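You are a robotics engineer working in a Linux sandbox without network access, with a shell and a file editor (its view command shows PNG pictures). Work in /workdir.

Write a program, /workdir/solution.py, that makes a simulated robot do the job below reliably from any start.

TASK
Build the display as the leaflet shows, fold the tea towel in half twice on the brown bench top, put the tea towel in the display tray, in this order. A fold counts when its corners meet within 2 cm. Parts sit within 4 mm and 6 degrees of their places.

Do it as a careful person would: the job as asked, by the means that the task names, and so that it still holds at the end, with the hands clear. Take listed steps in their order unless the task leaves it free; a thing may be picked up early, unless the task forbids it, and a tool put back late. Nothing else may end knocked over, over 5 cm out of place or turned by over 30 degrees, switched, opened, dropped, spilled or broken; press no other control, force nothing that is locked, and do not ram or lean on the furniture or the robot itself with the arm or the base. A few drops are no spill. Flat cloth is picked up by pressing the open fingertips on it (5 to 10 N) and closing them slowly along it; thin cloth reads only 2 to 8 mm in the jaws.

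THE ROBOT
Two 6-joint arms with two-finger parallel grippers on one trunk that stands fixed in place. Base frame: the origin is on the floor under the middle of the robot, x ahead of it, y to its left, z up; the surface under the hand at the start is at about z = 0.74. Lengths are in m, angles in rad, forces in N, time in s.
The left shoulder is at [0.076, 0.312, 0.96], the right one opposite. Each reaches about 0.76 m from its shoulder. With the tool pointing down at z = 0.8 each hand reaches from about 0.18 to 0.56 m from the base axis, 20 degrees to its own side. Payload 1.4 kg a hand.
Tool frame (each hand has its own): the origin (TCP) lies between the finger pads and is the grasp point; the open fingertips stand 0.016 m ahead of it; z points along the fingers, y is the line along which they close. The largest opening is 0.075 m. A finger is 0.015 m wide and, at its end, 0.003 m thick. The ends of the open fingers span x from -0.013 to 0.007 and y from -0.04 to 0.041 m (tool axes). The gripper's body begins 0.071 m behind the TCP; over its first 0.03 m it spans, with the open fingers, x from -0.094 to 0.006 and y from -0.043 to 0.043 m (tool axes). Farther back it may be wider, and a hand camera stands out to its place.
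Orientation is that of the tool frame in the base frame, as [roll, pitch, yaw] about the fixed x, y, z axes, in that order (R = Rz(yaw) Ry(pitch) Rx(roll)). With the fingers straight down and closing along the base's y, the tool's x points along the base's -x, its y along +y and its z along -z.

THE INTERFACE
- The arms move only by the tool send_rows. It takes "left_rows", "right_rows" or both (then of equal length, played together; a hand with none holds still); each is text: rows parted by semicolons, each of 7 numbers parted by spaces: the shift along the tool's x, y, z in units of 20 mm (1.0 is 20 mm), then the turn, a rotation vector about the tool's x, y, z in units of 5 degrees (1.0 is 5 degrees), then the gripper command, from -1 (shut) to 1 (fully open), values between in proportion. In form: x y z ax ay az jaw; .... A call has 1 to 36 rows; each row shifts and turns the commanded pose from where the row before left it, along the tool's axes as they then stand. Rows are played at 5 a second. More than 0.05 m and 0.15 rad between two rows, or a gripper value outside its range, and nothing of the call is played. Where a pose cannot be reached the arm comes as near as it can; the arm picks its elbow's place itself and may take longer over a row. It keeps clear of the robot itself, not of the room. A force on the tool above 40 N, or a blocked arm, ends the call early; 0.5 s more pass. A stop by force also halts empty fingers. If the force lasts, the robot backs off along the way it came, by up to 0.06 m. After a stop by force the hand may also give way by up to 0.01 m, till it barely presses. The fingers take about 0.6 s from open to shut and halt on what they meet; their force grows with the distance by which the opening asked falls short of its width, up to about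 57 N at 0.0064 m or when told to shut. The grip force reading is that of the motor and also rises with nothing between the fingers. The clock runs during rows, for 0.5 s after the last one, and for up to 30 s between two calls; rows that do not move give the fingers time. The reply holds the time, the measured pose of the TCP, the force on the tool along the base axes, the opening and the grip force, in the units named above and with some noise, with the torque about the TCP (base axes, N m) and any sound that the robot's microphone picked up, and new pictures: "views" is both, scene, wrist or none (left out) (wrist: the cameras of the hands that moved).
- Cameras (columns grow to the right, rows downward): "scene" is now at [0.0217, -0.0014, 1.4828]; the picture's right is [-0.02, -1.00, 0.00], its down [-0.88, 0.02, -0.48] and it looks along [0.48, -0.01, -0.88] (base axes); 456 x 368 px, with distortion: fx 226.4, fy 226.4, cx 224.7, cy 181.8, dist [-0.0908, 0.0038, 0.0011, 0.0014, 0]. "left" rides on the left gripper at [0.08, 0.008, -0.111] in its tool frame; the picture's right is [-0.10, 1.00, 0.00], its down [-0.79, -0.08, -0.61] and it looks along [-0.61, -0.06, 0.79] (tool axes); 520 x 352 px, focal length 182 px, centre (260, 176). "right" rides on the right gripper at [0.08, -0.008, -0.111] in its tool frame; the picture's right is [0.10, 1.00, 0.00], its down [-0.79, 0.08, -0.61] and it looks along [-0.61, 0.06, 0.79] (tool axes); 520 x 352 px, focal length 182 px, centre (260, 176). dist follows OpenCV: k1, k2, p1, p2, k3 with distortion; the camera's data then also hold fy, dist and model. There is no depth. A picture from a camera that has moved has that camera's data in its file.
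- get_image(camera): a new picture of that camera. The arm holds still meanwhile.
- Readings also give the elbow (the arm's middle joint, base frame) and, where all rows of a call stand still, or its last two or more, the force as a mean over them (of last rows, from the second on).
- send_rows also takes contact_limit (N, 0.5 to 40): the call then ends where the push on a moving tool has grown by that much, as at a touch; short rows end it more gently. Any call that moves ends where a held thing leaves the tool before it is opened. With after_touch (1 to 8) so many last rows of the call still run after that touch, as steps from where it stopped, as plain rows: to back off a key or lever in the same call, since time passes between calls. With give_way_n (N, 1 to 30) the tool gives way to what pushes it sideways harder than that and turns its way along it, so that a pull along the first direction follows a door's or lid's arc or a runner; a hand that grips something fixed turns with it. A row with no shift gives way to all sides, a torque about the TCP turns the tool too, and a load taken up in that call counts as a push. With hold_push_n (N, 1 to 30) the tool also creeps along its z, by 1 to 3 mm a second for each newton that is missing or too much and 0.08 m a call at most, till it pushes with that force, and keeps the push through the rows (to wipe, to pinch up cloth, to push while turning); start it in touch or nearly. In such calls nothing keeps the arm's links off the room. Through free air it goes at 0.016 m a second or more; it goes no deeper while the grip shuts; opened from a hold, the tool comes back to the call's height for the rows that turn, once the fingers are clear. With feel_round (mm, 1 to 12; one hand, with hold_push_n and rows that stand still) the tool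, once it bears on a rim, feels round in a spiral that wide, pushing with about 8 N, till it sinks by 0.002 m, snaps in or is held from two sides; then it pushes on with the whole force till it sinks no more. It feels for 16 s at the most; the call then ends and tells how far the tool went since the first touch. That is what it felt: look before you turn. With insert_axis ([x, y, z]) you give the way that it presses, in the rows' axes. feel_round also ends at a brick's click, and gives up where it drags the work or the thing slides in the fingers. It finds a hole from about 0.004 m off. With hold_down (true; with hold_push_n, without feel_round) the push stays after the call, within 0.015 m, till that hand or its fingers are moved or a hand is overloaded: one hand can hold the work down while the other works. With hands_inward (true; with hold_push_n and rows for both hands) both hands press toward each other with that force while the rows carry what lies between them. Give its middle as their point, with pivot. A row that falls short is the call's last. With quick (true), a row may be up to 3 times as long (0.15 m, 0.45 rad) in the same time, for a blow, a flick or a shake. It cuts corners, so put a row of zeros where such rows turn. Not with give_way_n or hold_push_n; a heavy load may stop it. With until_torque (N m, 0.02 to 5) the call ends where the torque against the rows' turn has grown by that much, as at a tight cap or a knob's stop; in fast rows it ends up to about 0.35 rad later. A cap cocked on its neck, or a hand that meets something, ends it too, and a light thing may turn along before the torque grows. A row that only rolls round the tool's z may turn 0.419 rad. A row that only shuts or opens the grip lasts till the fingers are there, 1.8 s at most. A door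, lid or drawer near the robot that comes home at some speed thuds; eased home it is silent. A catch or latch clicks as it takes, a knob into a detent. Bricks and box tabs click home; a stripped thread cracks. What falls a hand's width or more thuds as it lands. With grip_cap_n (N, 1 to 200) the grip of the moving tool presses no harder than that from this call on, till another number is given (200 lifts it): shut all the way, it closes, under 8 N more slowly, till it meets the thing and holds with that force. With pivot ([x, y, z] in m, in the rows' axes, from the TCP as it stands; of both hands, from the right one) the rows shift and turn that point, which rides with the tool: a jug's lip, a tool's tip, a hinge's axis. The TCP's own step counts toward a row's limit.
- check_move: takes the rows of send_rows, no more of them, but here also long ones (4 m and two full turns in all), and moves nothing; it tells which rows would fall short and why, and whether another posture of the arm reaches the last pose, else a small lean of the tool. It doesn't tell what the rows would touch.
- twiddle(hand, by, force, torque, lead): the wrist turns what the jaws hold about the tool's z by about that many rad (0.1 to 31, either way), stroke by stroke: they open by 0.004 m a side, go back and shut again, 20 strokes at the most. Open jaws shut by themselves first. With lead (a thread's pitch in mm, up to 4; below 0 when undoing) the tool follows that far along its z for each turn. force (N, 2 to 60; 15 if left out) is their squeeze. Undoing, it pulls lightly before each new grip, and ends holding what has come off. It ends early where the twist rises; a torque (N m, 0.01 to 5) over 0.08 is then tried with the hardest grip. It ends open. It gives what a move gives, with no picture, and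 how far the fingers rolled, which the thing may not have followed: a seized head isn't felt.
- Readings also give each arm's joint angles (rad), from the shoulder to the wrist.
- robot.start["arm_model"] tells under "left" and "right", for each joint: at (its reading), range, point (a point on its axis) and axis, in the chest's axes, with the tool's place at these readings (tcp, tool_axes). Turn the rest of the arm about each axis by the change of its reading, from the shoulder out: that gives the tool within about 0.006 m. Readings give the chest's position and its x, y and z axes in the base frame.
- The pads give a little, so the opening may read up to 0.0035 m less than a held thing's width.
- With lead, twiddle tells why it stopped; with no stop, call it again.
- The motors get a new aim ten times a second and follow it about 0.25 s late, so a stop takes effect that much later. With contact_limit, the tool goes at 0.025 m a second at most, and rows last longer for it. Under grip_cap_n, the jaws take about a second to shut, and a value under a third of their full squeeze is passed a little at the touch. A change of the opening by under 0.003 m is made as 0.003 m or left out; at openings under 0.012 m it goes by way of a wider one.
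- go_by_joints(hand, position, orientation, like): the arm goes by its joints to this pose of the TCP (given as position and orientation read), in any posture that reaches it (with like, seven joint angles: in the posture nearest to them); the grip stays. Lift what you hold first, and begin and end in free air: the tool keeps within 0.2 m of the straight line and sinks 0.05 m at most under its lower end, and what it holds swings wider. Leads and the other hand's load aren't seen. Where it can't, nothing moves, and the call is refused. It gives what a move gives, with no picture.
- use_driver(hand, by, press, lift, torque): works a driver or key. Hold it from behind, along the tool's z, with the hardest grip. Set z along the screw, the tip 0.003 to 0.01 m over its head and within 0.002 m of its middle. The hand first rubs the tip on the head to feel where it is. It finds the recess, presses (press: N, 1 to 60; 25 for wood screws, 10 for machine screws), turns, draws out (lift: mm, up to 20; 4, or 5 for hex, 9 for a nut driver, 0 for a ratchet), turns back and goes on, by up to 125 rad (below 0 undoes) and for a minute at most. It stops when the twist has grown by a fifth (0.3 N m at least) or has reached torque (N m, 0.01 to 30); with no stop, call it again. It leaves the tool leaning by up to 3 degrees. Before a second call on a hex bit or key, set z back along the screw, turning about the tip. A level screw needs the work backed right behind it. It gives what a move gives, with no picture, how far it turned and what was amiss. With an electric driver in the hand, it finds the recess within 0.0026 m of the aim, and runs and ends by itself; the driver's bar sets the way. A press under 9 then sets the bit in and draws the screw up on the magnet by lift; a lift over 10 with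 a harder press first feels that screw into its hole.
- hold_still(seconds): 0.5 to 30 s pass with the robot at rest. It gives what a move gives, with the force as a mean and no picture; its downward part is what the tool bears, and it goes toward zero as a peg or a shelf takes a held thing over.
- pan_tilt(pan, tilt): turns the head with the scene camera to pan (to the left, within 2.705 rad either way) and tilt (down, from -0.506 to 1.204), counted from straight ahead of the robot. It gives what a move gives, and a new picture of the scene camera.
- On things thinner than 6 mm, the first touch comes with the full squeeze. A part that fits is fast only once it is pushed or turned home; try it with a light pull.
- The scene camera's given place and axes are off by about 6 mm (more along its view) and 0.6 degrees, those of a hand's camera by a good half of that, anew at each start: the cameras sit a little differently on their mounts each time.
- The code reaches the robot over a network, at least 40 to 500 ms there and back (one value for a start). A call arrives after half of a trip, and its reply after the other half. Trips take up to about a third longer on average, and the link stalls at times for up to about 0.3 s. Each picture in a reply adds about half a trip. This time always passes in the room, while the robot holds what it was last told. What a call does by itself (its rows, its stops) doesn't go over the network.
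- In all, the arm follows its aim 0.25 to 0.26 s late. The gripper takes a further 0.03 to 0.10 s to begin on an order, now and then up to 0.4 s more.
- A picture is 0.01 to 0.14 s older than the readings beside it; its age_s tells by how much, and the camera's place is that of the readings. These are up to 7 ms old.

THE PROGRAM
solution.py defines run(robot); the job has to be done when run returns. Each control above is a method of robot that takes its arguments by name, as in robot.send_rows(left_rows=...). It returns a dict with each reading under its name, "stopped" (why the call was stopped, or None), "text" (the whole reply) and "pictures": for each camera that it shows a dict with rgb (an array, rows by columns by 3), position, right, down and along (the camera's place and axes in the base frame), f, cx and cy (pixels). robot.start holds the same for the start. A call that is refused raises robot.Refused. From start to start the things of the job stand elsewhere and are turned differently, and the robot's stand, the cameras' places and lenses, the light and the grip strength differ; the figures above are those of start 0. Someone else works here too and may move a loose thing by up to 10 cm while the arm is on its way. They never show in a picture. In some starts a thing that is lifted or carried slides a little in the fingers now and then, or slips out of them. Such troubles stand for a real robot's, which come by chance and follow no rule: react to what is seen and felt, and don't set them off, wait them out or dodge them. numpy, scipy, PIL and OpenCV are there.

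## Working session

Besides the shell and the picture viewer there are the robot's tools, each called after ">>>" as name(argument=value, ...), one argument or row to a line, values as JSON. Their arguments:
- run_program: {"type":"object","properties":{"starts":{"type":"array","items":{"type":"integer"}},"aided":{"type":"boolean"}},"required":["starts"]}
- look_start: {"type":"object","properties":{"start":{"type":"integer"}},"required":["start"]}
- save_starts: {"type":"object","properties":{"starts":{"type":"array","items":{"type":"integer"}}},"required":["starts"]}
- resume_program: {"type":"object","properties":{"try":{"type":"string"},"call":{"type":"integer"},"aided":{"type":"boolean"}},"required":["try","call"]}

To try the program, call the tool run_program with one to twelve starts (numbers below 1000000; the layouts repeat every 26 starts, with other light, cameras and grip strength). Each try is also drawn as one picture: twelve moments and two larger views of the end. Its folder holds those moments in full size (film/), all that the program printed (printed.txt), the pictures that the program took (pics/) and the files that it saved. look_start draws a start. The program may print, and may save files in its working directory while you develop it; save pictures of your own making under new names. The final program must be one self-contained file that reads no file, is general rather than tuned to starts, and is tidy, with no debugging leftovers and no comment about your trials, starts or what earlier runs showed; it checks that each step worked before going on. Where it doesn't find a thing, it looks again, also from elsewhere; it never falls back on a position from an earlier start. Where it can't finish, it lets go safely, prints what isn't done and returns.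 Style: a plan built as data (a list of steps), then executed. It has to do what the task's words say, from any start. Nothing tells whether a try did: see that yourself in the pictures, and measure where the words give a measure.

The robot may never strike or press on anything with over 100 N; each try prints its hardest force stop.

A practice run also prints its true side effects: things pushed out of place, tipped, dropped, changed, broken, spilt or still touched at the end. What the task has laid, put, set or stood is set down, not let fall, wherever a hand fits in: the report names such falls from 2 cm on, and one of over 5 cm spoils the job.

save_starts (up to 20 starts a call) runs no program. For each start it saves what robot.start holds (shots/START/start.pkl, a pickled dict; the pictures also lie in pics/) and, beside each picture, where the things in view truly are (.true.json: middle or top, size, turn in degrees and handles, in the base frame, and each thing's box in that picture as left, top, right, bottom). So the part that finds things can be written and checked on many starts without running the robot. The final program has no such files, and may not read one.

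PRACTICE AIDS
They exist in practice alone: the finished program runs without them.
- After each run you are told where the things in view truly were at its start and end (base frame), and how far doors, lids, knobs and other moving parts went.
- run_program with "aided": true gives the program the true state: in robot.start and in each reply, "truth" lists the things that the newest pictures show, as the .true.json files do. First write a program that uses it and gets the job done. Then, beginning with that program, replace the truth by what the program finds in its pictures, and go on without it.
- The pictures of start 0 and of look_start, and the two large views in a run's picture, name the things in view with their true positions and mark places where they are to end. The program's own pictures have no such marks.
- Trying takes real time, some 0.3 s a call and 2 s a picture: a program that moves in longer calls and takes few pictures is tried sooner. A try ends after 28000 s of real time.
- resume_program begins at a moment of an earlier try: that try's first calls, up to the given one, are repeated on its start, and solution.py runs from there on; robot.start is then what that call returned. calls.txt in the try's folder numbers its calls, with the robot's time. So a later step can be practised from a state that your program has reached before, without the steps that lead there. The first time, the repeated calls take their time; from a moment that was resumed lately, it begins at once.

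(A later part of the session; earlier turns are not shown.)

```bash
cd /workdir; cat src/n_display.py
```

```text
LABEL_DEPTH, POST_DEPTH, SIGN_DEPTH, HOOP_DEPTH = 0.014, 0.022, 0.02, 0.018
WATCH_VIEWS = [(heading, tilt, aside) for heading in (-0.9, -0.6, -0.3, 0, 0.3, 0.6) for tilt in (1.1, 0.9, 0.7)
               for aside in (-0.5, 0, 0.5)]


# Ways into a tight socket. A part leans so that one corner dips in, slides to the socket's wall and is stood up
# against that. Each way gives that corner and where it first touches (mm along and across), then its stages: the
# lean along and across and the twist (degrees), and the force along, across and up (N).
PEG_WAY = ((0, 6), (0, -4), [(0, 20, 0, 0, 3, -2), (0, 20, 0, 0, 2, -3), (0, 0, 0, 0, 1.2, -3.5)])
WAYS = {
    POST: PEG_WAY,
    HOOP: PEG_WAY,
    SIGN: ((0, 6), (0, 4), [(0, 20, 0, 0, -2.5, -2), (0, 20, 0, 1.5, -1.2, -2), (0, 20, 0, -1.5, -1.2, -2),
                            (0, 0, 0, 0, -1, -4)]),
    LABEL: ((35, 6), (-4, -4), [(7, 20, 3, 3, 2.5, -2), (7, 20, 3, 3, 0.6, -2), (0, 20, 3, 1.5, 0.3, -2.5),
                                (0, 20, 0, 0, 2, -2), (0, 0, 0, 0, 1.2, -4)]),
}


class Socket:
    """The place of a part: its pose on the thing that takes it, and how deep it goes in there."""

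    def __init__(self, host, point, depth):
        self.host, self.local, self.depth = host, pose(np.array(point) - UP * depth), depth
        self.misses = 0

    @property
    def T(self):
        return self.host.T @ self.local


class Entry:
    """One way of a part into its socket: its turn there, and the directions along and across."""

    def __init__(self, socket, shape, turn, along, across):
        self.socket, self.turn, self.axes = socket, pose(R=rz(turn)), np.array([along, across, UP])
        corner, start, stages = WAYS[shape]
        self.corner, self.start = np.array(corner) @ self.axes[:2] / 1000, np.array([*start, 0.0])
        self.leans, self.forces = np.hsplit(np.array(stages, float), 2)

    @property
    def seat(self):
        return self.socket.T @ self.turn

    def pose(self, lean, at):
        """The part's pose at this lean, with its corner so many mm from the socket's mouth."""
        place = self.corner + UP * self.socket.depth + at @ self.axes / 1000
        R = rot(np.cross(*self.axes[:2]) * np.radians(lean[2])) @ rot(np.cross(UP, np.radians(lean) @ self.axes))
        return self.socket.T @ pose(place, R) @ pose(-self.corner) @ self.turn

    def over(self, height):
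        return self.pose(self.leans[0], self.start + UP * height)

    def holds(self, T):
        """Whether a part at T sits in the socket."""
        off = inv(self.seat) @ T
        return np.hypot(*off[:2, 3]) < 0.009 and off[2, 3] < 0.004 and off[2, 2] > np.cos(0.14)

    def reached(self, T):
        """Where the corner is, with the part at T."""
        place = apply(inv(self.socket.T) @ T @ inv(self.turn), self.corner)
        return self.axes @ (place - self.corner - UP * self.socket.depth) * 1000


class Builder(Handler):
    """Moves the tray and fits the parts of the display."""

    def tray_path(self, goal):
        """Poses that slide the tray toward a goal, swerving round the towel and the leaflet."""
        world = self.world
        outlines = [world.towel.corners] + [world.leaflet.corners] * world.leaflet.known
        return slide_path(on_bench(world.tray.T), goal, TRAY.corners, outlines, 0.02)

    def move_tray(self, goal):
        tray, arm = self.world.tray, self.arm["right"]
        for attempt in range(5):
            self.locate(tray)
            path = self.tray_path(goal)
            distance, angle = gap(tray.T, path[-1])
            if distance + 0.2 * angle < 0.02 + 0.008 * attempt:
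                return
            for count in (len(path), len(path) * 2 // 3, len(path) // 3):
                poses = [tray.T] + path[:count][::-3]
                rated = [(min(min(arm.ease(T @ g.T) for T in poses), 0.3) - 0.3 * g.cost, g) for g in TRAY_GRASPS]
                grasp = next((g for ease, g in sorted(rated, key=lambda entry: -entry[0])
                              if ease > 0.03 and self.can_hold("right", tray, g, tray.T, 0.008)), None)
                if grasp:
                    self.drag_tray(grasp, goal, count / len(path))
                    break
        raise Trouble("the tray does not get to its place")

    def drag_tray(self, grasp, goal, share):
        tray, arm = self.world.tray, self.arm["right"]
        self.come_to("right", tray, grasp)
        self.rig.set_jaws({"right": 0.0}, rows=5)
        path, G = self.tray_path(goal), inv(on_bench(tray.T)) @ arm.tool
        if arm.width > 0.002:
            path = path[:round(len(path) * share)]
            aims = [T @ G for T in path]
            for _ in range(2):
                self.rig.follow({"right": aims}, free=False)
                tray.put(None, on_bench(arm.tool @ inv(G)), STANDING, STANDING)
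                if not self.look("right", [tray]) or gap(tray.T, path[-1])[0] > 0.04 or self.rig.stopped:
                    break
                aims, G = line(aims[-1], path[-1] @ inv(on_bench(tray.T)) @ aims[-1], 0.008, 0.03), inv(on_bench(tray.T)) @ arm.tool
            self.rig.move("right", arm.tool, free=False)
        self.let_go("right", grasp.opening, 0.07)
        self.look("right", [tray])

    def building_place(self):
        towel = self.world.towel.corners
        return pose([max(0.36, towel[:, 0].min() + 0.09), towel[:, 1].min() - 0.06 - RAIL_Y, BENCH_Z])

    def entries(self, part, grasp, socket):
        """The entries by which the right hand can bring a part into its socket with this grasp, the best first."""
        arm, count = self.arm["right"], 24 if part.shape is POST else 2
        obstacles = self.obstacles("right", [part], other_arm=False)

        def awkward(turn):
            T = socket.T @ pose(R=rz(turn)) @ grasp.T
            return -arm.comfort(T) - 0.25 * T[1, 2]

        for turn in sorted(np.arange(count) * 2 * np.pi / count, key=awkward)[:8]:
            if not self.can_hold("right", part, grasp, socket.T @ pose(R=rz(turn)), 0.003, True):
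                continue
            if part.shape in (POST, HOOP):
                closing = unit(rz(turn) @ grasp.T[:3, 1] * (1, 1, 0))
                ways = [(np.cross(closing, UP), s * closing) for s in (1, -1)]
            else:
                ways = [(a * X_AXIS, b * Y_AXIS) for a in (1, -1) for b in (1, -1)]
            entries = [Entry(socket, part.shape, turn, *axes) for axes in ways]
            for entry in sorted(entries, key=lambda e: (e.over(0) @ grasp.T)[2, 2] - arm.comfort(e.over(0) @ grasp.T)):
                tools = [entry.pose(lean, -UP * 5) @ grasp.T for lean in np.unique(entry.leans, axis=0)]
                if self.can_lift("right", entry.over(0) @ grasp.T, 0.025) and all(
                        self.fits("right", T, obstacles, 0.004, width=grasp.width, load=False) for T in tools):
                    yield entry

    def holds(self, part, T):
        """The ways in which a part can be picked up from T."""
        sides = [side for side, s in SIDE.items() if s * T[1, 3] < 0.16 or self.care < 0.3]
        holds = [(side, g) for side in sides for g in GRASPS[part.shape]
                 if self.can_lift(side, T @ g.aim, 0.035) and self.can_hold(side, part, g, T)]
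        return sorted(holds, key=lambda hold: hold[1].cost - 2 * min(0.25, self.arm[hold[0]].ease(T @ hold[1].aim)))

    def relay_places(self, part, rest):
        """Free poses between the arms at which a part can be set down and taken up again."""
        near = self.world.towel.corners[:, 0].min() + 0.02 + 0.3 * np.ptp(part.shape.corners, axis=0).max()
        others = [s for thing in self.world.things if thing is not part for s in thing.solids]
        for yaw in np.radians([0, 180, 25, -25, 155, 205, 55, -55, 125, 235, 90, 270]):
            for dx, y in ((0, 0), (0, 0.07), (0, -0.07), (0.06, 0)):
                T = pose([max(0.33, near) + dx, y, BENCH_Z + 0.001], rz(yaw)) @ rest
                if clearance(placed(part.shape.solids, T), others) >= 0.03:
                    yield T

    def way_on(self, part, holds, socket):
        """The best of these holds for getting a part to its socket, and the move that follows it; or None."""
        fitting = cache(lambda grasp: any(self.entries(part, grasp, socket)))
        for side, grasp in holds:
            if side == "right" and (grasp.cost < 0.3 or part.shape in (POST, HOOP)) and fitting(grasp):
                return side, grasp, (self.insert, part, socket)
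        if part.shape in (LABEL, SIGN):
            finals = [g for g in GRASPS[part.shape] if g.cost < 0.3 and fitting(g)]
            places = [T for T in self.relay_places(part, pose()) if any(self.can_hold("right", part, g, T) for g in finals)]
            for side, grasp in holds:
                for T in places:
                    if self.can_hold(side, part, grasp, T, leaving=True) and self.can_lift(side, T @ grasp.T, 0.04):
                        return side, grasp, (self.set_down, side, part, T)
        pairs = [(grasp, final) for side, grasp in holds if side == "left" for final in GRASPS[part.shape]
                 if final.cost < 1.3 and np.linalg.norm((grasp.T - final.T) @ (0, 0, PAD, 1)) > 0.012]
        for margin in (0.015, 0.007):
            for grasp, final in sorted(pairs, key=lambda pair: pair[0].cost + pair[1].cost):
                if fitting(final) and self.hands_clear(grasp, final, margin * max(self.care, 0.4)):
                    T = self.meeting(part, grasp, final)
                    if T is not None:
                        return "left", grasp, (self.hand_over, part, final, T)
        return None

    def fit(self, part, socket):
        """Brings a part from wherever it is into its socket."""
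        for _ in range(14):
            side = self.holder(part)
            if not side:
                self.locate(part)
                if part.parent is socket.host:
                    return
            for self.care in (1.0, 0.5, 0.15):
                holds = [(side, Grasp(inv(part.local), self.arm[side].width))] if side else self.holds(part, part.T)
                way = self.way_on(part, holds, socket)
                if way:
                    break
            else:
                raise Trouble(f"no way to get the {part.name} to its place")
            if side:
                way[2][0](*way[2][1:])
            else:
                self.pick(way[0], part, way[1])
        raise Trouble(f"the {part.name} does not get to its place")

    def watch_poses(self, part, entry):
        """Two poses from which the left camera sees a part over its socket from different sides, the better one last."""
        left, right = self.arm["left"], self.arm["right"]
        tool, mouth = entry.seat @ inv(part.local), entry.seat[:3, 3] + UP * entry.socket.depth
        busy = [s for P in (shifted(tool, UP * 0.03), tool, drawn_back(tool, 0.04))
                for s in right.solids(right.need(P), right.width + LOOSE)]
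        fixed = right.solids(right.q, right.width) + [s for thing in self.world.things if thing is not part for s in thing.solids]
        edges = apply(part.T, part.shape.edges[:, :3])
        marks, rated = edges[edges[:, 2] < part.middle[2]], []
        obstacles, outward = self.obstacles("left") + busy, heading_of(mouth - arm_base("left"))
        for heading, tilt, aside in WATCH_VIEWS:
            poses = (viewpoint(mouth, distance, outward + heading, tilt, aside) for distance in np.arange(0.19, 0.44, 0.04))
            P = next((P for P in poses if self.fits("left", P, obstacles, 0.03)), None)
            if P is None:
                continue
            eye = (P @ left.camera.local)[:3, 3]
            screens = [(s, Q, 0.002) for s, Q in fixed + fingers(P, OPENING)]
            sight = unit(mouth - eye)
            rated.append((0.3 * abs(sight @ right.tool[:3, 1]) + 0.8 * min(-sight[2], 0.45) - 0.1 * abs(aside)
                          - hidden(eye, marks, screens).mean() - 2 * np.linalg.norm(eye - mouth), sight, P))
        if not rated:
            raise Trouble(f"the left camera gets no view of the {part.name}'s place")
        best = max(rated, key=lambda view: view[0])
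        other = max(rated, key=lambda view: view[0] + np.linalg.norm(np.cross(view[1], best[1])))
        return [other[2], best[2]][other is best:]

    def insert(self, part, socket):
        arm, world = self.arm["right"], self.world
        entries = list(islice(self.entries(part, Grasp(inv(part.local), arm.width), socket), 1 + socket.misses % 4))
        entry = entries[socket.misses % 4 % len(entries)]
        display = [thing for thing in world.things if world.tray in (thing, thing.parent)]
        self.confirm("scene", world.tray)
        self.make_way("left", socket.T[:3, 3])
        self.open_hand("left")
        self.carry_to("right", part, entry.over(15))
        seen = self.look("right", display)
        for P in self.watch_poses(part, entry):
            self.go("left", P)
            seen += self.look("left", display + [part])
        seen += self.look("right", display + [part])
        self.check_width("right", part)
        if socket.host not in seen:
            raise Trouble(f"the {socket.host.name} is not where it was")
        home = self.slide_in(part, entry)
        if home:
            world.tray.local = shifted(world.tray.T, (part.T - entry.seat)[:3, 3] * (0.7, 0.7, 0))
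            self.rig.move("right", arm.tool, free=False)
        world.belief.forget(world.tray, STANDING / 3, 1.0)
        world.belief.forget(part, part.play / 3, 1.0)
        if not (home and part in self.look_twice(display + [part]) and entry.holds(part.T)):
            socket.misses += 1
            self.rig.move("right", shifted(arm.tool, UP * (0.015 - entry.reached(part.T)[2] / 1000)), 0.003, free=False)
            return
        if part.shape is HOOP:
            self.rig.move("right", pose(part.T[:3, 3], entry.seat[:3, :3]) @ inv(part.local), turn=0.02, free=False)
        part.put(socket.host, entry.seat, SEATED, SEATED)
        self.let_go("right", arm.width + LOOSE)
        if part not in self.look_twice(display + [part]):
            raise Trouble(f"the {part.name} has not stayed in its place")

    def look_twice(self, things):
        return self.look("right", things) + self.look("left", things)

    def press(self, part, entry, stops):
        """Moves the part through leans, places of its corner and forces there. Returns where the corner gets to."""
        arm, path = self.arm["right"], []
        for lean, at, force in stops:
            T = entry.pose(lean, at)
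            corner = apply(T @ inv(entry.turn), entry.corner)
            path.append(arm.pressing(T @ inv(part.local), corner, entry.socket.T[:3, :3] @ (force @ entry.axes)))
        self.rig.track({"right": path}, free=False)
        return entry.reached(part.T)

    def slide_in(self, part, entry):
        """Feels a part into its socket. Returns whether the hand has gone all the way."""
        lean, force, depth = entry.leans[0], -1.5 * UP, entry.socket.depth * 1000
        kept = np.array([part.shape is LABEL, 1, 1])
        self.rig.move("right", entry.over(6) @ inv(part.local), 0.005)
        self.rig.settle({"right": entry.over(6) @ inv(part.local)}, 0.0015, 2)
        at = self.press(part, entry, [(lean, entry.start + UP * z, force * (z < 0)) for z in (3, 0, -1)])
        for next_lean, next_force in zip(entry.leans, entry.forces):
            count = 3 + int(np.abs(next_lean - lean).max() / 2.5)
            at = self.press(part, entry, [(lean + (next_lean - lean) * k / count, at * kept,
                                           force + (next_force - force) * min(1, k / 3)) for k in range(1, count + 1)])
            lean, force = next_lean, next_force
        for _ in range(4):
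            if at[2] < 1 - depth or np.hypot(*at[:2]) > 12:
                break
            before, at = at, self.press(part, entry, [(lean, at * kept - UP * z, -4 * UP) for z in (1, 2, 3)])
            if at[2] > before[2] - 1.5:
                break
        return at[2] < 4 - depth
```

```bash
cd /workdir; cat src/o_towel.py
```

```text
TIPS = np.array([0, 0, 0.017])
PAR = dict(opening=0.052, force=8.0, lean=0.6, sweep=0.125, inset=0.014, off=0.01, drag=5.0, pull=0.002, carry=0.048, loose=0.005, spine=0.02,
           force2=11.0, opening2=0.052, pace=0.006, clear=0.04, swing=0.6, swing2=1.1, leans=(0.6, 0.3), leans2=(0.85, 0.6, 0.3), beyond=0.0, spot=(0.11, 0.11), spot2=(0.11, 0.06), pull2=0.002, tilt=0.45,
           stack=0.001, roll=0.15, force3=10.0, stroke=0.03, light=3.0, release=0.024, head=0.018, pull3=0.007,
           skew=-0.01, skew2=0.038, shift=0.0015, shift2=0.0, hand=1, gain=0.8, lift=0.062, gap=0.03)
TILTS = (0, -0.2, 0.15, -0.4, 0.3, 0.45, 0.58, 0.68, 0.75)


def touch_pose(along, heading, tilt):
    """A tool pose with the fingertips on the y axis of a frame on the bench."""
    return pose([0, along, 0.001 + 0.005 * abs(np.sin(tilt))], tool_axes(heading, tilt)) @ pose(-TIPS)


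def footprint(T, size, height=0.01):
    return [(box(*size, 0, height), T)]


def strip_shifts(before, after, closed):
    """How far along x the cloth has moved between two strips, outside either finger, as the jaws closed so far."""
    inward, shifts = np.arange(-8, closed / 0.0005 + 1, dtype=int), []
    for span, steps in ((np.arange(70, 145), inward), (np.arange(256, 331), -inward)):
        misses = [np.nanvar(after[:, span] - before[:, span - k]) for k in steps]
        shifts.append(steps[np.nanargmin(misses)] * 0.0005)
    return np.array(shifts)


class Lay:
    """Lifting the towel along a line and laying it down behind that. The line's frame has its y along it and its x
    toward the robot; `head` is how much cloth lies on that side of the shut jaws once it is laid, `tail` how much
    on the other. For each end of the line, `insets` tells how far inside the towel the fingertips stand, and
    `tilts` how they are best tilted."""

    def __init__(self, towel, turn, goal):
        self.turn, self.goal = turn, goal
        self.across, self.width = np.abs(turn[:2, :2] @ towel.size)
        self.crease = towel.T @ pose(R=turn)

    @property
    def ends(self):
        return {end: (self.width / 2 - inset - 0.004, self.tilts[end]) for end, inset in self.insets.items()}

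    @property
    def result(self):
        return Outline(self.goal @ pose([self.head - self.depth / 2, 0, 0], rz(-np.pi / 2)), (self.width, self.depth))

    def hands(self, touches, width):
        return {side: self.hand(self.crease, G, width) for side, G in touches.items()}

    def legs(self):
        stops = [(self.crease, 0.008), (shifted(self.crease, UP * 0.03), 0.014),
                 (self.crease @ pose(UP * self.lift, ry(self.landing[0][2])), 0.02),
                 *((self.goal @ pose([x, 0, z], ry(lean)), 0.012) for x, z, lean in self.landing),
                 (self.goal @ pose([0, 0, 0.004 + 0.02 * abs(self.lean)], ry(self.lean)), 0)]
        return [line(A, B, stride, 0.08) for (A, stride), (B, _) in zip(stops, stops[1:])]

    def frames(self):
        return [self.crease] + [S for leg in self.legs() for S in leg[::-3][::-1]]


class Fold(Lay):
    """Lifting the towel along its middle. Once it is doubled, its lower ply is caught by the margin that shows at
    the loose side."""

    def __init__(self, towel, goal, lean, sweep, doubled):
        super().__init__(towel, min((rz(0), rz(np.pi)), key=lambda turn: (towel.T[:3, :3] @ turn)[0, 0]), goal)
        self.loose = PAR["hand"] * doubled
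        self.insets = {end: {0: PAR["inset"], 1: PAR["loose"], -1: PAR["spine"]}[end * self.loose] for end in (1, -1)}
        self.tilts = {end: PAR["tilt"] * (end == self.loose) for end in (1, -1)}
        self.opening, self.pull = [PAR[key + "2" * doubled] for key in ("opening", "pull")]
        self.force = (PAR["force2" if doubled else "force"], PAR["force"])
        self.depth, self.head, self.tail = self.across / 2, 0.0, (self.across - self.opening) / 2
        self.lean, self.sweep, self.lift, self.release = lean, sweep, self.tail + PAR["clear"], 0.024
        self.heading, self.toes, self.wide = np.pi / 2, np.array([-0.5, 0.5]) * self.opening, OPENING
        self.gain, self.skew, self.shift = 0.0, PAR["skew" + "2" * doubled], PAR["shift" + "2" * doubled]
        swing = max(lean, PAR["swing" + "2" * doubled])
        self.landing = [(-self.tail - sweep, self.lift, swing), (-self.tail - sweep, self.tail + 0.018, swing),
                        (0.025 - self.tail, self.tail - 0.015, swing), (-0.03, 0.05, swing)]

    def hand(self, S, G, width):
        """The pose of a hand that holds at G, with the line at S. Only the hand at the loose side leans far."""
        return S @ pose(R=ry(min(0, PAR["swing"] + np.arcsin(S[2, 0])) * (G[1, 3] * self.loose < 0))) @ G

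    @property
    def ground(self):
        """The part of the bench that the cloth passes over as it is laid."""
        return footprint(self.goal @ pose([-(self.depth + self.sweep - 0.02) / 2, 0, 0]), (self.depth + self.sweep, self.width), 0.15)

    def mark(self, world, view, y):
        """How far along x the towel's middle line, along which a stripe has its edge, lies from the crease at y."""
        seen = world.stripe(view, self.crease @ pose([0, y, 0]))
        stripe = world.stripes[0] * self.turn[0, 0] * STRIPE / 2
        return None if seen is None else (seen - stripe + CHECK / 2) % CHECK - CHECK / 2 - self.skew * y - self.shift


class Stow(Lay):
    """Lifting both ends of the folded towel's last crease just over the tray's far wall, and drawing it in."""

    def __init__(self, towel, tray, lean):
        self.opening, self.force, self.pull, self.loose = PAR["carry"], PAR["force3"], PAR["pull3"], 0
        self.depth, self.head, self.heading, self.toes, self.wide = towel.size[1], PAR["head"], np.pi, np.zeros(1), self.opening
        x = self.depth / 2 - self.head - 0.004
        super().__init__(towel, rz(np.pi / 2), tray @ pose([x, -0.015, 0.005]))
        self.crease = self.crease @ pose([self.depth / 2 - self.head, 0, 0])
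        self.insets, self.tilts = dict.fromkeys((1, -1), self.opening - PAR["off"]), dict.fromkeys((1, -1), 0.0)
        self.lean, self.lift, self.release, self.gain = lean, PAR["lift"], PAR["release"], PAR["gain"]
        self.landing = [(-0.12 - x, self.lift - 0.005, 0.3 * lean), (-0.08 - x, self.lift - 0.005, 0.4 * lean), (-0.02, 0.022, lean)]

    def hand(self, S, G, width):
        """The inner finger holds the plies down while the outer one pushes their ends up against it."""
        tips, end = apply(G, TIPS), np.sign(G[1, 3])
        roll = np.arcsin(PAR["stack"] / max(width, PAR["stack"] / np.sin(PAR["roll"])))
        return S @ pose(tips, rx(-end * roll)) @ pose(Y_AXIS * end * width / 2 - tips) @ G

    def mark(self, world, view, y):
        """How far along x the towel's side lies from where it was thought to be at y."""
        edge = world.cloth_edge(view, self.crease @ pose([0, y, 0.002], rz(-np.pi / 2)), 0.03, self.head)
        return None if len(edge) < 5 else np.median(apply(inv(self.crease), edge)[:, 0]) - self.head


class Folder(Builder):
    """Folds the towel by lifting it along its middle and laying it down to one side."""

    folds = 0

    def view_towel(self):
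        for side in SIDE:
            self.park(side)
        view = self.world.picture("scene")
        if not self.world.find_towel(view):
            raise Trouble("the towel is not to be seen")
        if not self.folds:
            self.world.read_stripes(view)

    def touches(self, frames, ends, headings, width, hand=lambda S, G, width: S @ G):
        """How both hands best follow these frames: their poses there. `ends` gives, for each end of y, how far out
        the fingertips go and the best tilt; `width` is the jaws' at the start and at the end."""
        way, choices, widths = np.sign(frames[0][1, 1] + frames[-1][1, 1]), [], [width] * 3 + [width / 3] * len(frames)
        tall = [s for thing in self.world.things if thing is not self.world.tray for s in thing.solids] + BEAM
        for side, s in SIDE.items():
            arm, rated, (out, best) = self.arm[side], [], ends[-s * way]
            for G, tilt in [(touch_pose(-s * way * out, s * way * heading, tilt), tilt) for heading in headings for tilt in TILTS
                            if not best or abs(tilt - best) < 0.16]:
                first, last = hand(frames[0], G, width), hand(frames[-1], G, width / 2)
                poses = [shifted(first, UP * 0.05), drawn_back(last, 0.05), first] + [hand(S, G, 0.0) for S in frames]
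                if all(arm.ease(T) > 0.08 * self.care for T in poses):
                    rated.append((min(0.3, *map(arm.ease, poses)) - (0.4 + 2 * best) * abs(tilt - best), G, poses))
            choices.append(rated)

        @cache
        def clear(k, j):
            side, poses = list(SIDE)[k], choices[k][j][2]
            return all(self.fits(side, T, tall, 0.012, 0, width=w)
                       and self.fits(side, T, self.world.tray.solids + BENCH, 0.003, 0, width=width / 3) for T, w in zip(poses, widths))

        for (i, left), (j, right) in sorted(product(*map(enumerate, choices)), key=lambda pair: -pair[0][1][0] - pair[1][1][0]):
            arms = ([arm.solids(arm.solve(T), w) for arm, T in zip(self.arm.values(), pair)] for *pair, w in zip(left[2], right[2], widths))
            if all(clearance(*pair) > 0.012 + 0.008 * self.care for pair in arms) and clear(0, i) and clear(1, j):
                return {"left": left[1], "right": right[1]}
        return None

    def best_of(self, options, what):
        """The first of the options, in order of cost, for which a way is found."""
        options = sorted(options, key=lambda option: option[0])
        for self.care in (1.0, 0.4):
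            for _, plan, *arguments in options:
                found = plan(*arguments)
                if found:
                    return (*arguments, found)
        raise Trouble(f"no way to {what}")

    def others(self, *left_out):
        return [s for thing in self.world.things if thing not in left_out for s in thing.solids]

    def plan_lay(self, lay):
        if lay.head or clearance(lay.ground, self.others()) > 0.02 * self.care:
            return self.touches(lay.frames(), lay.ends, [lay.heading], lay.opening, lay.hand)

    def hover(self, poses, width):
        self.rig.set_jaws({side: width for side in poses})
        for side, T in poses.items():
            self.go(side, shifted(T, UP * 0.05))
        if self.world.towel_moved(self.world.picture("scene")):
            raise Trouble("the towel is not where it was")

    def edge_miss(self, view, lay, G, height=0.002):
        """How far along the crease the fingertips at G have to go to stand rightly inside the towel's edge."""
        end = np.sign(G[1, 3])
        frame, out = lay.crease @ pose([-lay.head, 0, height], rz(np.pi * (end < 0))), end * apply(G, FINGERTIP * (1, 0, 1))[1]
        x, y, _ = apply(inv(frame), self.world.cloth_edge(view, frame, 0.055, out + lay.insets[end])).T
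        if len(x) < 10:
            return 0.0
        return end * (np.polyval(np.polyfit(x, y, 2), (lay.toes + lay.head) * end).min() - lay.insets[end] - out)

    def aim_pinch(self, lay, touches):
        """Moves the crease onto what the hands' cameras show of the towel, and the hands to its ends."""
        views = {side: self.world.picture(side) for side in SIDE}
        ys = [apply(G, TIPS)[1] * 0.85 for G in touches.values()]
        marks = [lay.mark(self.world, views[side], y) for side, y in zip(touches, ys)]
        self.note(marks)
        if None not in marks:
            marks[np.argmax(np.abs(marks))] -= CHECK * round((marks[0] - marks[1]) / CHECK) * (1, -1)[np.argmax(np.abs(marks))]
            slope, shift = np.polyfit(ys, marks, 1)
            lay.crease = lay.crease @ pose([shift, 0, 0], rz(-slope))
        for side, G in touches.items():
            touches[side] = shifted(G, Y_AXIS * self.edge_miss(views[side], lay, G))

    def find_margin(self, lay, touches):
        """Presses the fingertips on the towel, and sets those at its loose side anew till they stand on the margin."""
        frame, side = lay.crease, "left" if lay.loose < 0 else "right"
        for _ in range(3):
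            self.bear_down({side: [frame @ G] * 3 for side, G in touches.items()}, lay.force)
            G = inv(frame) @ self.arm[side].tool
            miss = self.edge_miss(self.world.picture(side), lay, G, apply(G, FINGERTIP * (1, 0, 1))[2] - 0.001)
            self.note(miss)
            if abs(miss) < 0.0025:
                return
            self.rig.follow({side: [shifted(frame @ touches[side], UP * z) for z in (0.004, 0.012)]}, free=False)
            touches[side] = shifted(touches[side], Y_AXIS * miss)
            self.come_down({side: frame @ touches[side]})

    def come_down(self, poses):
        above = {side: shifted(T, UP * 0.015) for side, T in poses.items()}
        self.rig.follow({side: line(self.arm[side].tool, T, 0.012) for side, T in above.items()})
        self.rig.settle(above, 0.001, 3)
        self.rig.follow({side: [shifted(T, UP * z) for z in (0.01, 0.006, 0.003)] for side, T in poses.items()}, free=False)

    def bear_down(self, paths, force, ramp=True, **options):
        force = dict(zip(SIDE, np.ones(2) * force))
        return self.rig.track({side: [self.arm[side].pressing(T, apply(T, TIPS), -UP * force[side] * min(1, (k + 1) / 3 if ramp else 1))
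                                      for k, T in enumerate(poses)] for side, poses in paths.items()}, free=False, **options)

    def lift_off(self, sides=SIDE, **options):
        self.rig.follow({side: line(self.arm[side].tool, drawn_back(self.arm[side].tool, 0.06), 0.01) for side in sides},
                        free=False, **options)

    def strip(self, side, lay):
        """What a hand's camera shows of the cloth along the line of its fingertips."""
        tips = apply(inv(lay.crease) @ self.arm[side].tool, FINGERTIP * (1, 0, 1))
        T = lay.crease @ pose([*tips[:2], 0.002], rx(np.pi * (tips[1] > 0)))
        return self.world.cloth_strip(self.world.picture(side), T)

    def pinch(self, lay, touches):
        """Presses the open fingertips on the towel and shuts them step by step, keeping the hands on their way."""
        self.bear_down({side: [T] * 4 for side, T in lay.hands(touches, lay.opening).items()}, lay.force)
        ends = np.sign([G[1, 3] for G in touches.values()])

        def drift():
            return ends * [(apply(inv(lay.crease) @ arm.tool, TIPS) - apply(lay.hand(pose(), touches[side], arm.width), TIPS))[1]
                           for side, arm in self.arm.items()]

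        start, leads, rolls = drift(), np.zeros(2), np.zeros(2)
        strips = {side: self.strip(side, lay) for side in SIDE if not lay.head}
        for width in [*np.arange(lay.opening - PAR["pace"], 0.012, -PAR["pace"]), 0.0, 0.0]:
            led = {side: pose(Y_AXIS * lead, ry(roll)) @ G for (side, G), lead, roll in zip(touches.items(), leads * ends, rolls)}
            paths = {side: [T] * 2 for side, T in lay.hands(led, width).items()}
            any(self.bear_down(paths, lay.force, False, jaws=dict.fromkeys(SIDE, [jaw_for(width)])) for _ in range(3))
            if width > 0.033 and strips:
                shifts = [strip_shifts(strip, self.strip(side, lay), lay.opening - width) for side, strip in strips.items()]
                self.note(tuple(shifts))
                rolls = np.clip(10 * np.sum(shifts, 1), -0.07, 0.07)
            leads = np.clip(leads - lay.gain * (drift() - start + 0.001), -0.02, 0.01)
        self.note("shut")
        if min(arm.width for arm in self.arm.values()) < 0.001:
            self.rig.set_jaws({side: lay.opening for side in touches}, 6)
            self.lift_off(touches)
            raise Trouble("the fingers have not caught the towel")

    def lay(self, lay, touches):
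        self.hover(lay.hands(touches, lay.opening), lay.opening)
        self.lay_now = lay
        self.aim_pinch(lay, touches)
        self.come_down(lay.hands(touches, lay.opening))
        if lay.loose:
            self.find_margin(lay, touches)
        self.note("down")
        self.pinch(lay, touches)
        grips = {side: shifted(G, Y_AXIS * lay.pull * np.sign(G[1, 3])) for side, G in touches.items()}
        for k, leg in enumerate(lay.legs()):
            self.rig.follow({side: [lay.hand(S, G, 0.0) for S in leg] for side, G in grips.items()}, free=False)
            self.note(k)
        widths = np.linspace(0, lay.release, 5)[[1, 2, 3, 4, 4, 4]]
        self.rig.follow({side: [lay.hand(leg[-1], G, width) for width in widths] for side, G in grips.items()},
                        jaws=dict.fromkeys(SIDE, [jaw_for(width) for width in widths]), free=False)
        self.note("open")
        self.lift_off(jaws=dict.fromkeys(SIDE, np.linspace(jaw_for(lay.release), jaw_for(lay.wide), 8)))
        self.world.towel, self.folds = lay.result, self.folds + 1
        self.world.stripes = self.world.stripes @ lay.turn[:2, :2] @ rz(-np.pi / 2)[:2, :2]

    def note(self, tag):
        pass

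    def fold(self, y):
        """Doubles the towel across the side that points more nearly away from the robot, and lays it about y."""
        self.view_towel()
        towel, near = self.world.towel, max(0.27, self.world.front + 0.03)
        options = [(dx + 2 * abs(dy) + 0.5 * abs(yaw) - lean - 6 * sweep, self.plan_lay,
                    Fold(towel, pose([near + dx, y + dy, BENCH_Z], rz(np.pi + yaw)), lean, sweep, self.folds))
                   for dx, dy, yaw, lean, sweep in product(np.arange(6 if self.folds else 3) * 0.03, (0, -0.04, 0.04, -0.08, 0.08), (0, -0.25, 0.25),
                                                           PAR["leans" + "2" * self.folds], PAR["sweep"] - np.arange(3) * 0.03)]
        self.lay(*self.best_of(options, "fold the towel"))

    def plan_turn(self, goal, spot, beyond=0.0):
        towel, across = self.world.towel, pose(R=rz(heading_of(spot) - np.pi / 2))
        outlines = [thing.corners for thing in self.world.things if thing.known and not thing.parent]
        back = pose(R=rz(-beyond * np.sign(heading_of((inv(towel.T) @ goal)[:3, 0]))))
        path = slide_path(towel.T, goal @ inv(back), Outline(pose(), towel.size).corners, outlines, 0.015 * self.care)
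        path += line(path[-1], path[-1] @ back, turn=0.04) if beyond else []
        if all(T[0, 3] - abs(T[0, :2] @ spot) > self.world.front + 0.02 for T in path):
            touches = self.touches([T @ across for T in path[:1] + path[::-4][::-1]], dict.fromkeys((1, -1), (np.hypot(*spot), 0.0)),
                                   np.radians(np.arange(0, 360, 45)), 0.0)
            return touches and (path, {side: across @ G for side, G in touches.items()})

    def turn_towel(self):
        """Slides the towel round under the fingertips, so that both hands can reach the ends of its next crease.
        The end of the flat towel that bulges more goes to the near side, from where it comes to lie underneath;
        the loose side of the doubled towel goes to the left."""
        self.view_towel()
        towel, front = self.world.towel, self.world.front
        options, (a, b) = [], PAR[("spot", "spot2")[self.folds]]
        way = 180 * (PAR["hand"] < 0 if self.folds else towel.bulge(0) > towel.bulge(2))
        for yaw, x, y in product((-18, 0, 18), max(0.33, front + towel.size[0] / 2 - 0.08) + np.arange(6) * 0.025,
                                 np.arange(-2, 3) * 0.04):
            goal = pose([x, y, BENCH_Z], rz(np.radians(way + yaw)))
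            overhang = max(0, front - Outline(goal, towel.size).corners[:, 0].min())
            half = blend(towel.T, goal, 0.5)
            spot = max(((a, b), (-a, b)), key=lambda spot: abs(half[1, :2] @ spot))
            options.append((2 * overhang + gap(towel.T, goal) @ np.array([0.5, 0.05]) + 0.001 * abs(yaw) + 2 * abs(y) + 4 * max(0, x - 0.43),
                            self.plan_turn, goal, spot, PAR["beyond"] * (not self.folds)))
        self.slide_towel(*self.best_of(options, "turn the towel")[-1])

    def slide_towel(self, path, touches):
        self.stroke({side: [T @ G for T in path] for side, G in touches.items()}, PAR["drag"])
        self.world.towel = Outline(path[-1], self.world.towel.size)

    def stroke(self, paths, force):
        """Draws the fingertips along the cloth."""
        self.hover({side: poses[0] for side, poses in paths.items()}, 0.0)
        self.come_down({side: poses[0] for side, poses in paths.items()})
        self.bear_down({side: poses[:1] * 2 + poses + poses[-1:] for side, poses in paths.items()}, force)
        self.lift_off()

    def smooth_towel(self):
        """Strokes the towel outward across the diagonal along which turning it may have raised a ridge."""
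        self.view_towel()
        towel = self.world.towel
        options = [(-a, self.plan_turn, towel.T, (a, 0.09)) for a in (0.12, 0.09, 0.06)]
        touches = self.best_of(options, "smooth the towel")[-1][1]
        self.stroke({side: [towel.T @ shifted(G, unit(apply(G, TIPS) * (1, 1, 0)) * out) for out in np.linspace(0, PAR["stroke"], 7)]
                     for side, G in touches.items()}, PAR["light"])

    def stows(self, T):
        """Ways to draw the towel into the tray at T."""
        return [(-lean, self.plan_lay, Stow(self.world.towel, T, lean)) for lean in (-0.2, -0.35, -0.5, -0.65)]

    def tray_before(self, towel):
        """The tray's pose with its far wall along the folded towel's crease, and the display at the right."""
        return towel @ pose(R=rz(np.pi / 2)) @ pose([self.world.towel.size[1] / 2 + PAR["gap"] + 0.1175, 0.015, 0])

    def plan_tray(self, goal):
        """Whether the folded towel could be stowed from this place."""
        world = self.world
        before = world.tray.local, world.towel
        world.tray.local, world.towel = self.tray_before(goal), Outline(goal, world.towel.size)
        standing = [s for thing in (world.leaflet, world.block) for s in thing.solids]
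        found = (clearance(world.tray.solids + footprint(goal, world.towel.size), standing) > 0.015 * self.care
                 and any(plan(lay) for _, plan, lay in self.stows(world.tray.T)))
        world.tray.local, world.towel = before
        return found and self.plan_turn(goal, (0.075, 0.01))

    def push_towel_back(self):
        """Slides the folded towel away from the robot, to make room for the tray in front of it."""
        self.view_towel()
        towel = self.world.towel
        front, behind = self.world.front, 0.1175 + PAR["gap"] + towel.size[1] / 2
        options = [(abs(x - max(0.33, front + 0.11)) + abs(y) / 2, self.plan_tray, pose([x + behind, y, BENCH_Z], rz(np.pi / 2)))
                   for x, y in product(np.arange(0.26, 0.38, 0.015), (0, -0.04, 0.04)) if x > front + 0.05]
        self.slide_towel(*self.best_of(options, "make room for the tray")[-1])

    def fetch_tray(self):
        self.view_towel()
        self.move_tray(self.tray_before(self.world.towel.T))

    def stow_towel(self):
        self.view_towel()
        self.locate(self.world.tray)
        self.lay(*self.best_of(self.stows(self.world.tray.T), "lay the towel in the tray"))

    def waiting_place(self):
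        return pose([max(0.36, self.world.front + 0.18), self.world.towel.corners[:, 1].min() - 0.27, BENCH_Z], rz(-np.pi / 2))
```

```bash
cd /workdir; cat src/m_hands.py src/l_grasps.py src/j_moves.py
```

```text
GRIPPED = spread(np.array([2.5, 0.4, 2.5]), np.array([1.2, 2.5, 1.2]))
SLIDING = spread(np.array([5, 0.4, 6]), np.array([2, 9, 2]))
LOOSE = 0.012


class Handler(Surveyor):
    """Picks things up, hands them over and sets them down."""

    def holder(self, thing):
        return next((side for side in SIDE if thing in self.held(side)), None)

    def can_hold(self, side, thing, grasp, T, margin=0.007, leaving=False):
        """Whether a hand can come to a thing at T for this grasp, or else leave it there."""
        G, width = (grasp.T, min(OPENING, grasp.width + LOOSE)) if leaving else (grasp.aim, grasp.opening)
        poses = [drawn_back(T @ G, back) for back in (0, 0.04)]
        if min(self.arm[side].ease(P) for P in poses) < 0.1 * self.care:
            return False
        obstacles = self.obstacles(side, [thing], other_arm=False)
        return all(self.fits(side, P, obstacles, margin, width=width, load=False) for P in poses)

    def can_lift(self, side, T, height):
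        return self.arm[side].ease(shifted(T, UP * height)) > 0.03

    def grip(self, side, thing, grasp):
        """Shuts the fingers on a thing, which from then on rides with the hand."""
        arm = self.arm[side]
        self.rig.set_jaws({side: 0.0}, rows=2 + int((grasp.opening - grasp.width) / 0.008))
        if not -0.005 < arm.width - grasp.width < 0.004:
            self.let_go(side, grasp.opening)
            raise Trouble(f"the {side} hand missed the {thing.name}")
        G = grasp.T @ inv(thing.T @ grasp.aim) @ arm.tool
        R = G[:3, :3]
        axis = np.cross(R[:, 1], grasp.T[:3, 1])
        G = pose(G[:3, 3] - grasp.T[:3, 1] * ((G[:3, 3] - grasp.T[:3, 3]) @ grasp.T[:3, 1]), rot(axis) @ R)
        T, pads = arm.tool @ inv(G), apply(arm.tool, UP * PAD)
        thing.put(arm.hand, T, *(doubt_about(pads, arm.tool[:3, :3], doubt, T) for doubt in (GRIPPED, SLIDING)))
        arm.holding = arm.width

    def open_hand(self, side, opening=OPENING, rows=1):
        for _ in range(3):
            if abs(self.arm[side].width - opening) < 0.004 or self.rig.set_jaws({side: opening}, rows, 4 - rows // 2):
                return

    def let_go(self, side, opening, back=0.05):
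        """Opens the fingers and draws the hand away from where it held."""
        arm = self.arm[side]
        self.open_hand(side, opening, 4)
        self.rig.move(side, drawn_back(arm.tool, back), 0.012, free=arm.aim_known)

    def come_to(self, side, thing, grasp):
        """Brings the open fingers round a thing, watching it on the way."""
        arm = self.arm[side]
        self.open_hand(side, grasp.opening)
        for _ in range(3):
            before = thing.T
            self.go(side, self.stand_off(side, before @ grasp.aim, 0.07))
            self.confirm(side, thing)
            if gap(before, thing.T)[0] < 0.015:
                break
        if not self.fits(side, thing.T @ grasp.aim, self.obstacles(side, [thing], False), 0, 0, width=grasp.opening):
            raise Trouble(f"the {thing.name} is not to be had this way")
        self.rig.move(side, drawn_back(thing.T @ grasp.aim, 0.035), 0.012)
        self.confirm(side, thing)
        self.rig.settle({side: drawn_back(thing.T @ grasp.aim, 0.035)}, 0.0015 if grasp.opening < OPENING else 0.0007)
        self.rig.move(side, thing.T @ grasp.aim, 0.008)
        self.rig.settle({side: thing.T @ grasp.aim}, 0.0015, 2)

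    def stand_off(self, side, T, farthest):
        """The pose drawn back along the fingers, as far as there is room."""
        obstacles = self.obstacles(side)
        poses = [drawn_back(T, back) for back in np.arange(farthest, 0.04, -0.01)]
        return next((P for P in poses if self.fits(side, P, obstacles, 0.006)), drawn_back(T, 0.04))

    def pick(self, side, thing, grasp):
        arm, height = self.arm[side], 0.04
        self.make_way(OTHER[side], thing.middle)
        self.come_to(side, thing, grasp)
        self.grip(side, thing, grasp)
        self.rig.move(side, shifted(arm.tool, UP * height), 0.006)
        self.check_hold(side, thing)

    def check_width(self, side, thing):
        if self.arm[side].width < max(self.arm[side].holding - 0.004, 0.002):
            raise Trouble(f"the {thing.name} has slipped in the fingers")

    def check_hold(self, side, thing):
        """Makes sure that a thing is still in the fingers, and sees how it sits there."""
        self.check_width(side, thing)
        self.look(side, [thing])

    def carry_to(self, side, thing, T):
        self.go(side, T @ inv(thing.local))
        self.check_hold(side, thing)

    def set_down(self, side, thing, T):
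        arm = self.arm[side]
        self.make_way(OTHER[side], T[:3, 3])
        self.carry_to(side, thing, shifted(T, UP * 0.03))
        self.rig.move(side, shifted(T, UP * 0.008) @ inv(thing.local), 0.008)
        self.rig.settle({side: shifted(T, UP * 0.008) @ inv(thing.local)}, 0.0015, 2)
        self.rig.move(side, shifted(T, -UP * 0.006) @ inv(thing.local), 0.003, free=False)
        T, opening = shifted(T, (thing.T - T)[:3, 3] * (1, 1, 0)), min(OPENING, arm.width + 0.026)
        thing.put(None, T, *(doubt_about(T[:3, 3], np.eye(3), doubt, T) for doubt in (UNEVEN, STANDING + UNEVEN)))
        self.let_go(side, opening)
        self.look(side, [thing])

    def hands_clear(self, given, taken, margin):
        """Whether the right hand can come to, and the left one leave, a thing that both hold in these ways."""
        stages = ((0, given.width, 0, taken.opening), (0, given.opening, 0, taken.width),
                  (0, given.width, 0.035, taken.opening), (0.035, given.opening, 0, taken.width))
        return all(clearance(hand_solids("left", drawn_back(given.T, a), wa),
                             hand_solids("right", drawn_back(taken.T, b), wb), margin) >= margin for a, wa, b, wb in stages)

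    def meeting(self, thing, given, taken):
        """A pose in the air at which a thing can pass from the left hand to the right one, or None."""
        grasps, rated = {"left": given, "right": taken}, []
        for k, R in enumerate(Rotation.random(600, 0).as_matrix()):
            T = pose(np.array([0.34 + 0.04 * (k % 3), 0, 0.88 + 0.04 * (k % 2)]) - R @ thing.shape.middle, R)
            if all(self.arm[side].ease(T @ g.T) > 0.15 * self.care for side, g in grasps.items()):
                rated.append((sum(self.arm[side].comfort(T @ g.T) for side, g in grasps.items()) + 0.1 * R[2, 2], T))
        for _, T in sorted(rated, key=lambda entry: -entry[0])[:6]:
            if all(self.can_hold(side, thing, g, T, 0.025) for side, g in grasps.items()):
                left, right = (self.arm[s].solids(self.arm[s].solve(T @ g.T), g.opening) for s, g in grasps.items())
                if min(clearance(left[-4:], right), clearance(left, right[-4:])) > 0.012 + 0.013 * self.care:
                    return T
        return None

    def hand_over(self, thing, taken, T):
        """Passes a thing from the left hand to the right one."""
        left = self.arm["left"]
        self.make_way("right", T[:3, 3])
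        self.carry_to("left", thing, T)
        opening = min(OPENING, left.width + 0.026)
        self.come_to("right", thing, taken)
        self.grip("right", thing, taken)
        self.let_go("left", opening, 0.06)
        self.check_hold("right", thing)


PAD = 0.011
X_AXIS, Y_AXIS = np.eye(3)[:2]


class Grasp:
    """A way to hold a shape: the tool's pose in the shape's frame, the width held, and how awkward it is."""

    def __init__(self, T, width, cost=0.0):
        self.T, self.width, self.cost = T, width, cost
        self.aim, self.opening = T, min(OPENING, width + 0.026)

    def askew(self, angle):
        """This grasp begun at an angle, for a thing that turns into it as the fingers shut."""
        grasp = Grasp(self.T, self.width, self.cost + 1.5 + abs(angle))
        grasp.aim, grasp.opening = pose(R=rz(angle)) @ self.T, 0.06
        return grasp


def fan(point, closing, approach, tilts, width, cost):
    """Grasps with the pads at a point and the camera to either side, tilted (degrees) about the closing line."""
    out = []
    for y in (closing, -closing):
        for tilt in np.radians(tilts):
            z = rot(-y * tilt) @ approach
            T = pose(point - z * PAD, np.column_stack([np.cross(y, z), y, z]))
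            out.append(Grasp(T, width, cost + 0.3 * (tilt - 0.05) ** 2))
    return out


def board_grasps(thickness, height, aside):
    """Across a board's faces from above, and across its height for when it lies flat."""
    out = [g for x in (0, -aside, aside)
           for g in fan((x, 0, height - 0.016), Y_AXIS, -UP, range(-45, 76, 15), thickness, 0.5 * bool(x))]
    return out + [g for x in (-aside, aside) for s in (-1, 1)
                  for g in fan((x, s * (thickness / 2 - 0.008), height / 2), UP, s * Y_AXIS, range(-30, 46, 15), height, 1.0)]


def all_grasps():
    label = board_grasps(0.012, 0.046, 0.022) + fan((0, 0, 0.03), X_AXIS, -UP, range(-30, 76, 15), 0.07, 2.0)
    post = [g for a in np.arange(12) * np.pi / 12 for z, tilts in ((0.097, (0, 30, 50, 70, 90, -90)), (0.06, (-55,)))
            for g in fan((0, 0, z), rz(a) @ X_AXIS, -UP, tilts, 2 * DOWEL, 0.0)]
    hoop = fan((0, 0, 0.057), X_AXIS, -UP, range(-90, 91, 15), 0.062, 0.4)
    for a in np.radians(np.arange(-90, 91, 22.5)):
        hoop += fan(UP * 0.057 + ry(a) @ UP * 0.016, Y_AXIS, -ry(a) @ UP, (-20, 0, 20), 0.008, 0.15 * a * a)
    hoop += [g.askew(angle) for g in hoop if g.cost < 0.3 for angle in (-0.6, -0.35, 0.35, 0.6)]
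    grasps = {LABEL: label, SIGN: board_grasps(0.02, 0.05, 0.035), POST: post, HOOP: hoop}
    return {shape: sorted((g for g in some if clearance(placed(PALM, g.T), placed(shape.solids, pose())) > 0.005),
                          key=lambda g: g.cost) for shape, some in grasps.items()}


GRASPS = all_grasps()
TRAY_GRASPS = [g for point, closing, width in
               [((x, y, 0.018), X_AXIS, 0.006) for x in (-0.1145, 0.1145) for y in (-0.08, 0, 0.07)]
               + [((x, -0.159, 0.018), Y_AXIS, 0.006) for x in (-0.05, 0.05)]
               for g in fan(point, closing, -UP, range(-30, 46, 15), width, 0.0)]


OTHER = {"left": "right", "right": "left"}
SIGHT = np.array([-np.sin(0.26), 0, np.cos(0.26)])
EYE = np.array([0.08, 0, -0.111])


def viewpoint(target, distance, heading, tilt, aside=0.0):
    """The tool pose at which the hand's camera sees a target just past the fingers, or to one side of them."""
    R = tool_axes(heading, tilt)
    return pose(target - R @ SIGHT * distance, rz(aside) @ R) @ pose(-EYE)


def drawn_back(T, distance):
    return T @ pose([0, 0, -distance])


def grow_trees(start, goal, passable):
    """Joint angles that lead from start to goal, found by growing a tree from each end; or None."""
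    rng, trees = np.random.default_rng(0), [[[start]], [[goal]]]
    low = np.maximum(np.minimum(start, goal) - 0.8, Q_LOW + (0.05, 0.05, 0.45, 0.05, 0.05, 0.05))
    high = np.minimum(np.maximum(start, goal) + 0.8, Q_HIGH - 0.05)

    def nearest(tree, q):
        return min(tree, key=lambda branch: np.linalg.norm((branch[-1] - q) * (3, 3, 2, 1, 1, 0.7)))

    for k in range(500):
        aim = rng.uniform(low, high)
        branch = nearest(trees[k % 2], aim)
        q = branch[-1] + (aim - branch[-1]) * rng.uniform(0.05, 0.5)
        if passable(branch[-1], q):
            trees[k % 2].append(branch + [q])
            other = nearest(trees[1 - k % 2], q)
            if passable(q, other[-1]):
                way, stops = (branch + [q] + other[::-1])[::1 - 2 * (k % 2)], [start]
                while len(way) > 1:
                    way = way[next((j for j in range(len(way) - 1, 1, -1) if passable(way[0], way[j])), 1):]
                    stops.append(way[0])
                return stops
    return None


class Mover:
    """Moves the arms through the room without touching what is known to be there."""

    def __init__(self, world):
        self.world, self.rig, self.arm = world, world.rig, world.arm
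        self.care = 1.0

    def held(self, side):
        return [thing for thing in self.world.things if thing.parent is self.arm[side].hand]

    def obstacles(self, side, ignore=(), other_arm=True):
        other, held = self.arm[OTHER[side]], self.held(side)
        things = [s for thing in self.world.things if thing not in ignore and thing not in held for s in thing.solids]
        return things + BENCH + BEAM + (other.solids(other.q, other.width) if other_arm else [])

    def room(self, side, q, obstacles, width=None, enough=0.03, load=True):
        """The least distance of the arm, and what it holds, from the obstacles at these joint angles."""
        arm = self.arm[side]
        solids = arm.solids(q, arm.width if width is None else width)
        held = [s for thing in self.held(side) if load for s in placed(thing.shape.solids, arm.tool_at(q) @ thing.local)]
        return min(clearance(solids[:-1] + held, obstacles, enough), clearance(solids[:-3] + held, solids[-1:], enough))

    def fits(self, side, T, obstacles, margin, ease=0.1, **options):
        """Whether a pose keeps its margins to obstacles and limits; both shrink with `care` when a plan is hard to find."""
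        arm, margin = self.arm[side], max(margin * self.care, 0.0005)
        return arm.ease(T) > ease * self.care and self.room(side, arm.solve(T), obstacles, enough=margin, **options) >= margin

    def within_reach(self, side, T):
        """The pose, drawn in toward the shoulder as far as needed."""
        inward = unit((arm_base(side) - T[:3, 3]) * (1, 1, 0))
        for _ in range(20):
            if self.arm[side].ease(T) > 0.1:
                break
            T = shifted(T, inward * 0.015)
        return T

    def route(self, side, T):
        """A clear way to a pose, as joint angles, or None."""
        arm, obstacles = self.arm[side], self.obstacles(side)
        ends, poses = [arm.q, arm.need(T)], [arm.tool, T]
        rooms = [self.room(side, q, obstacles) for q in ends]

        def steps(a, b):
            count = 1 + int(max(gap(arm.tool_at(a), arm.tool_at(b))[0] / 0.025, np.abs(b - a).max() / 0.1))
            return list(np.linspace(a, b, count + 1)[1:])

        def clear(q):
            away = [np.dot(gap(arm.tool_at(q), P), (1, 0.05)) for P in poses]
            need = min(margin, *(room - 0.003 + 12 * margin * d for room, d in zip(rooms, away)))
            return self.room(side, q, obstacles, enough=max(need, 0.001)) >= need

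        def passable(a, b):
            path = steps(a, b)
            return all(clear(q) for q in path[3::4] + path[1::4] + path[::2])

        for margin in (0.025, 0.012):
            stops = None
            for lifts in ((), (0.04, 0.04), (0.1, 0.03), (0.03, 0.1), (0.1, 0.1), (0.17, 0.17)):
                detour = [self.within_reach(side, shifted(P, UP * lift)) for P, lift in zip(poses, lifts)]
                if all(arm.ease(P) > 0.02 for P in detour):
                    way = [ends[0], *map(arm.solve, detour), ends[1]]
                    if all(map(passable, way, way[1:])):
                        stops = way
                        break
            stops = stops or grow_trees(*ends, passable)
            if stops:
                return [q for a, b in zip(stops, stops[1:]) for q in steps(a, b)]
        return None

    def go(self, side, T):
        """Goes to a pose through free air."""
        arm = self.arm[side]
        for _ in range(2):
            if not arm.aim_known:
                self.rig.resync(side)
            path = self.route(side, T)
            if path is None:
                raise Trouble(f"no clear way for the {side} arm")
            before = path[-2] if len(path) > 1 else arm.q
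            path[-1:] = [before + (path[-1] - before) * share for share in (0.6, 0.9, 1.0)]
            if not self.rig.track({side: path}):
                raise Trouble(f"the {side} arm was stopped: {self.rig.stopped}")
            if arm.aim_known:
                return
        raise Trouble(f"the {side} arm does not follow its aim")

    def park(self, side):
        """Takes a hand out to its own side, clear of the head's view."""
        self.go(side, pose([0.36, -0.56 * SIDE[side], 1.1], tool_axes(-0.35 * SIDE[side], 1.3)))

    def make_way(self, side, place):
        """Parks a hand that is near a place where the other one is to work."""
        if np.linalg.norm((self.arm[side].tool[:3, 3] - place)[:2]) < 0.35:
            self.park(side)

    def viewpoints(self, side, target, wishes, more_obstacles=()):
        """Clear poses near the wished (distance, heading from the shoulder's, tilt) that look at a target."""
        outward, obstacles = heading_of(target - arm_base(side)), self.obstacles(side) + list(more_obstacles)
        for distance, heading, tilt in wishes:
            for more in (0, 0.04, 0.08, 0.14):
                T = self.within_reach(side, viewpoint(target, distance + more, outward + heading, tilt + more))
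                if self.fits(side, T, obstacles, 0.03):
                    yield T
                    break
```

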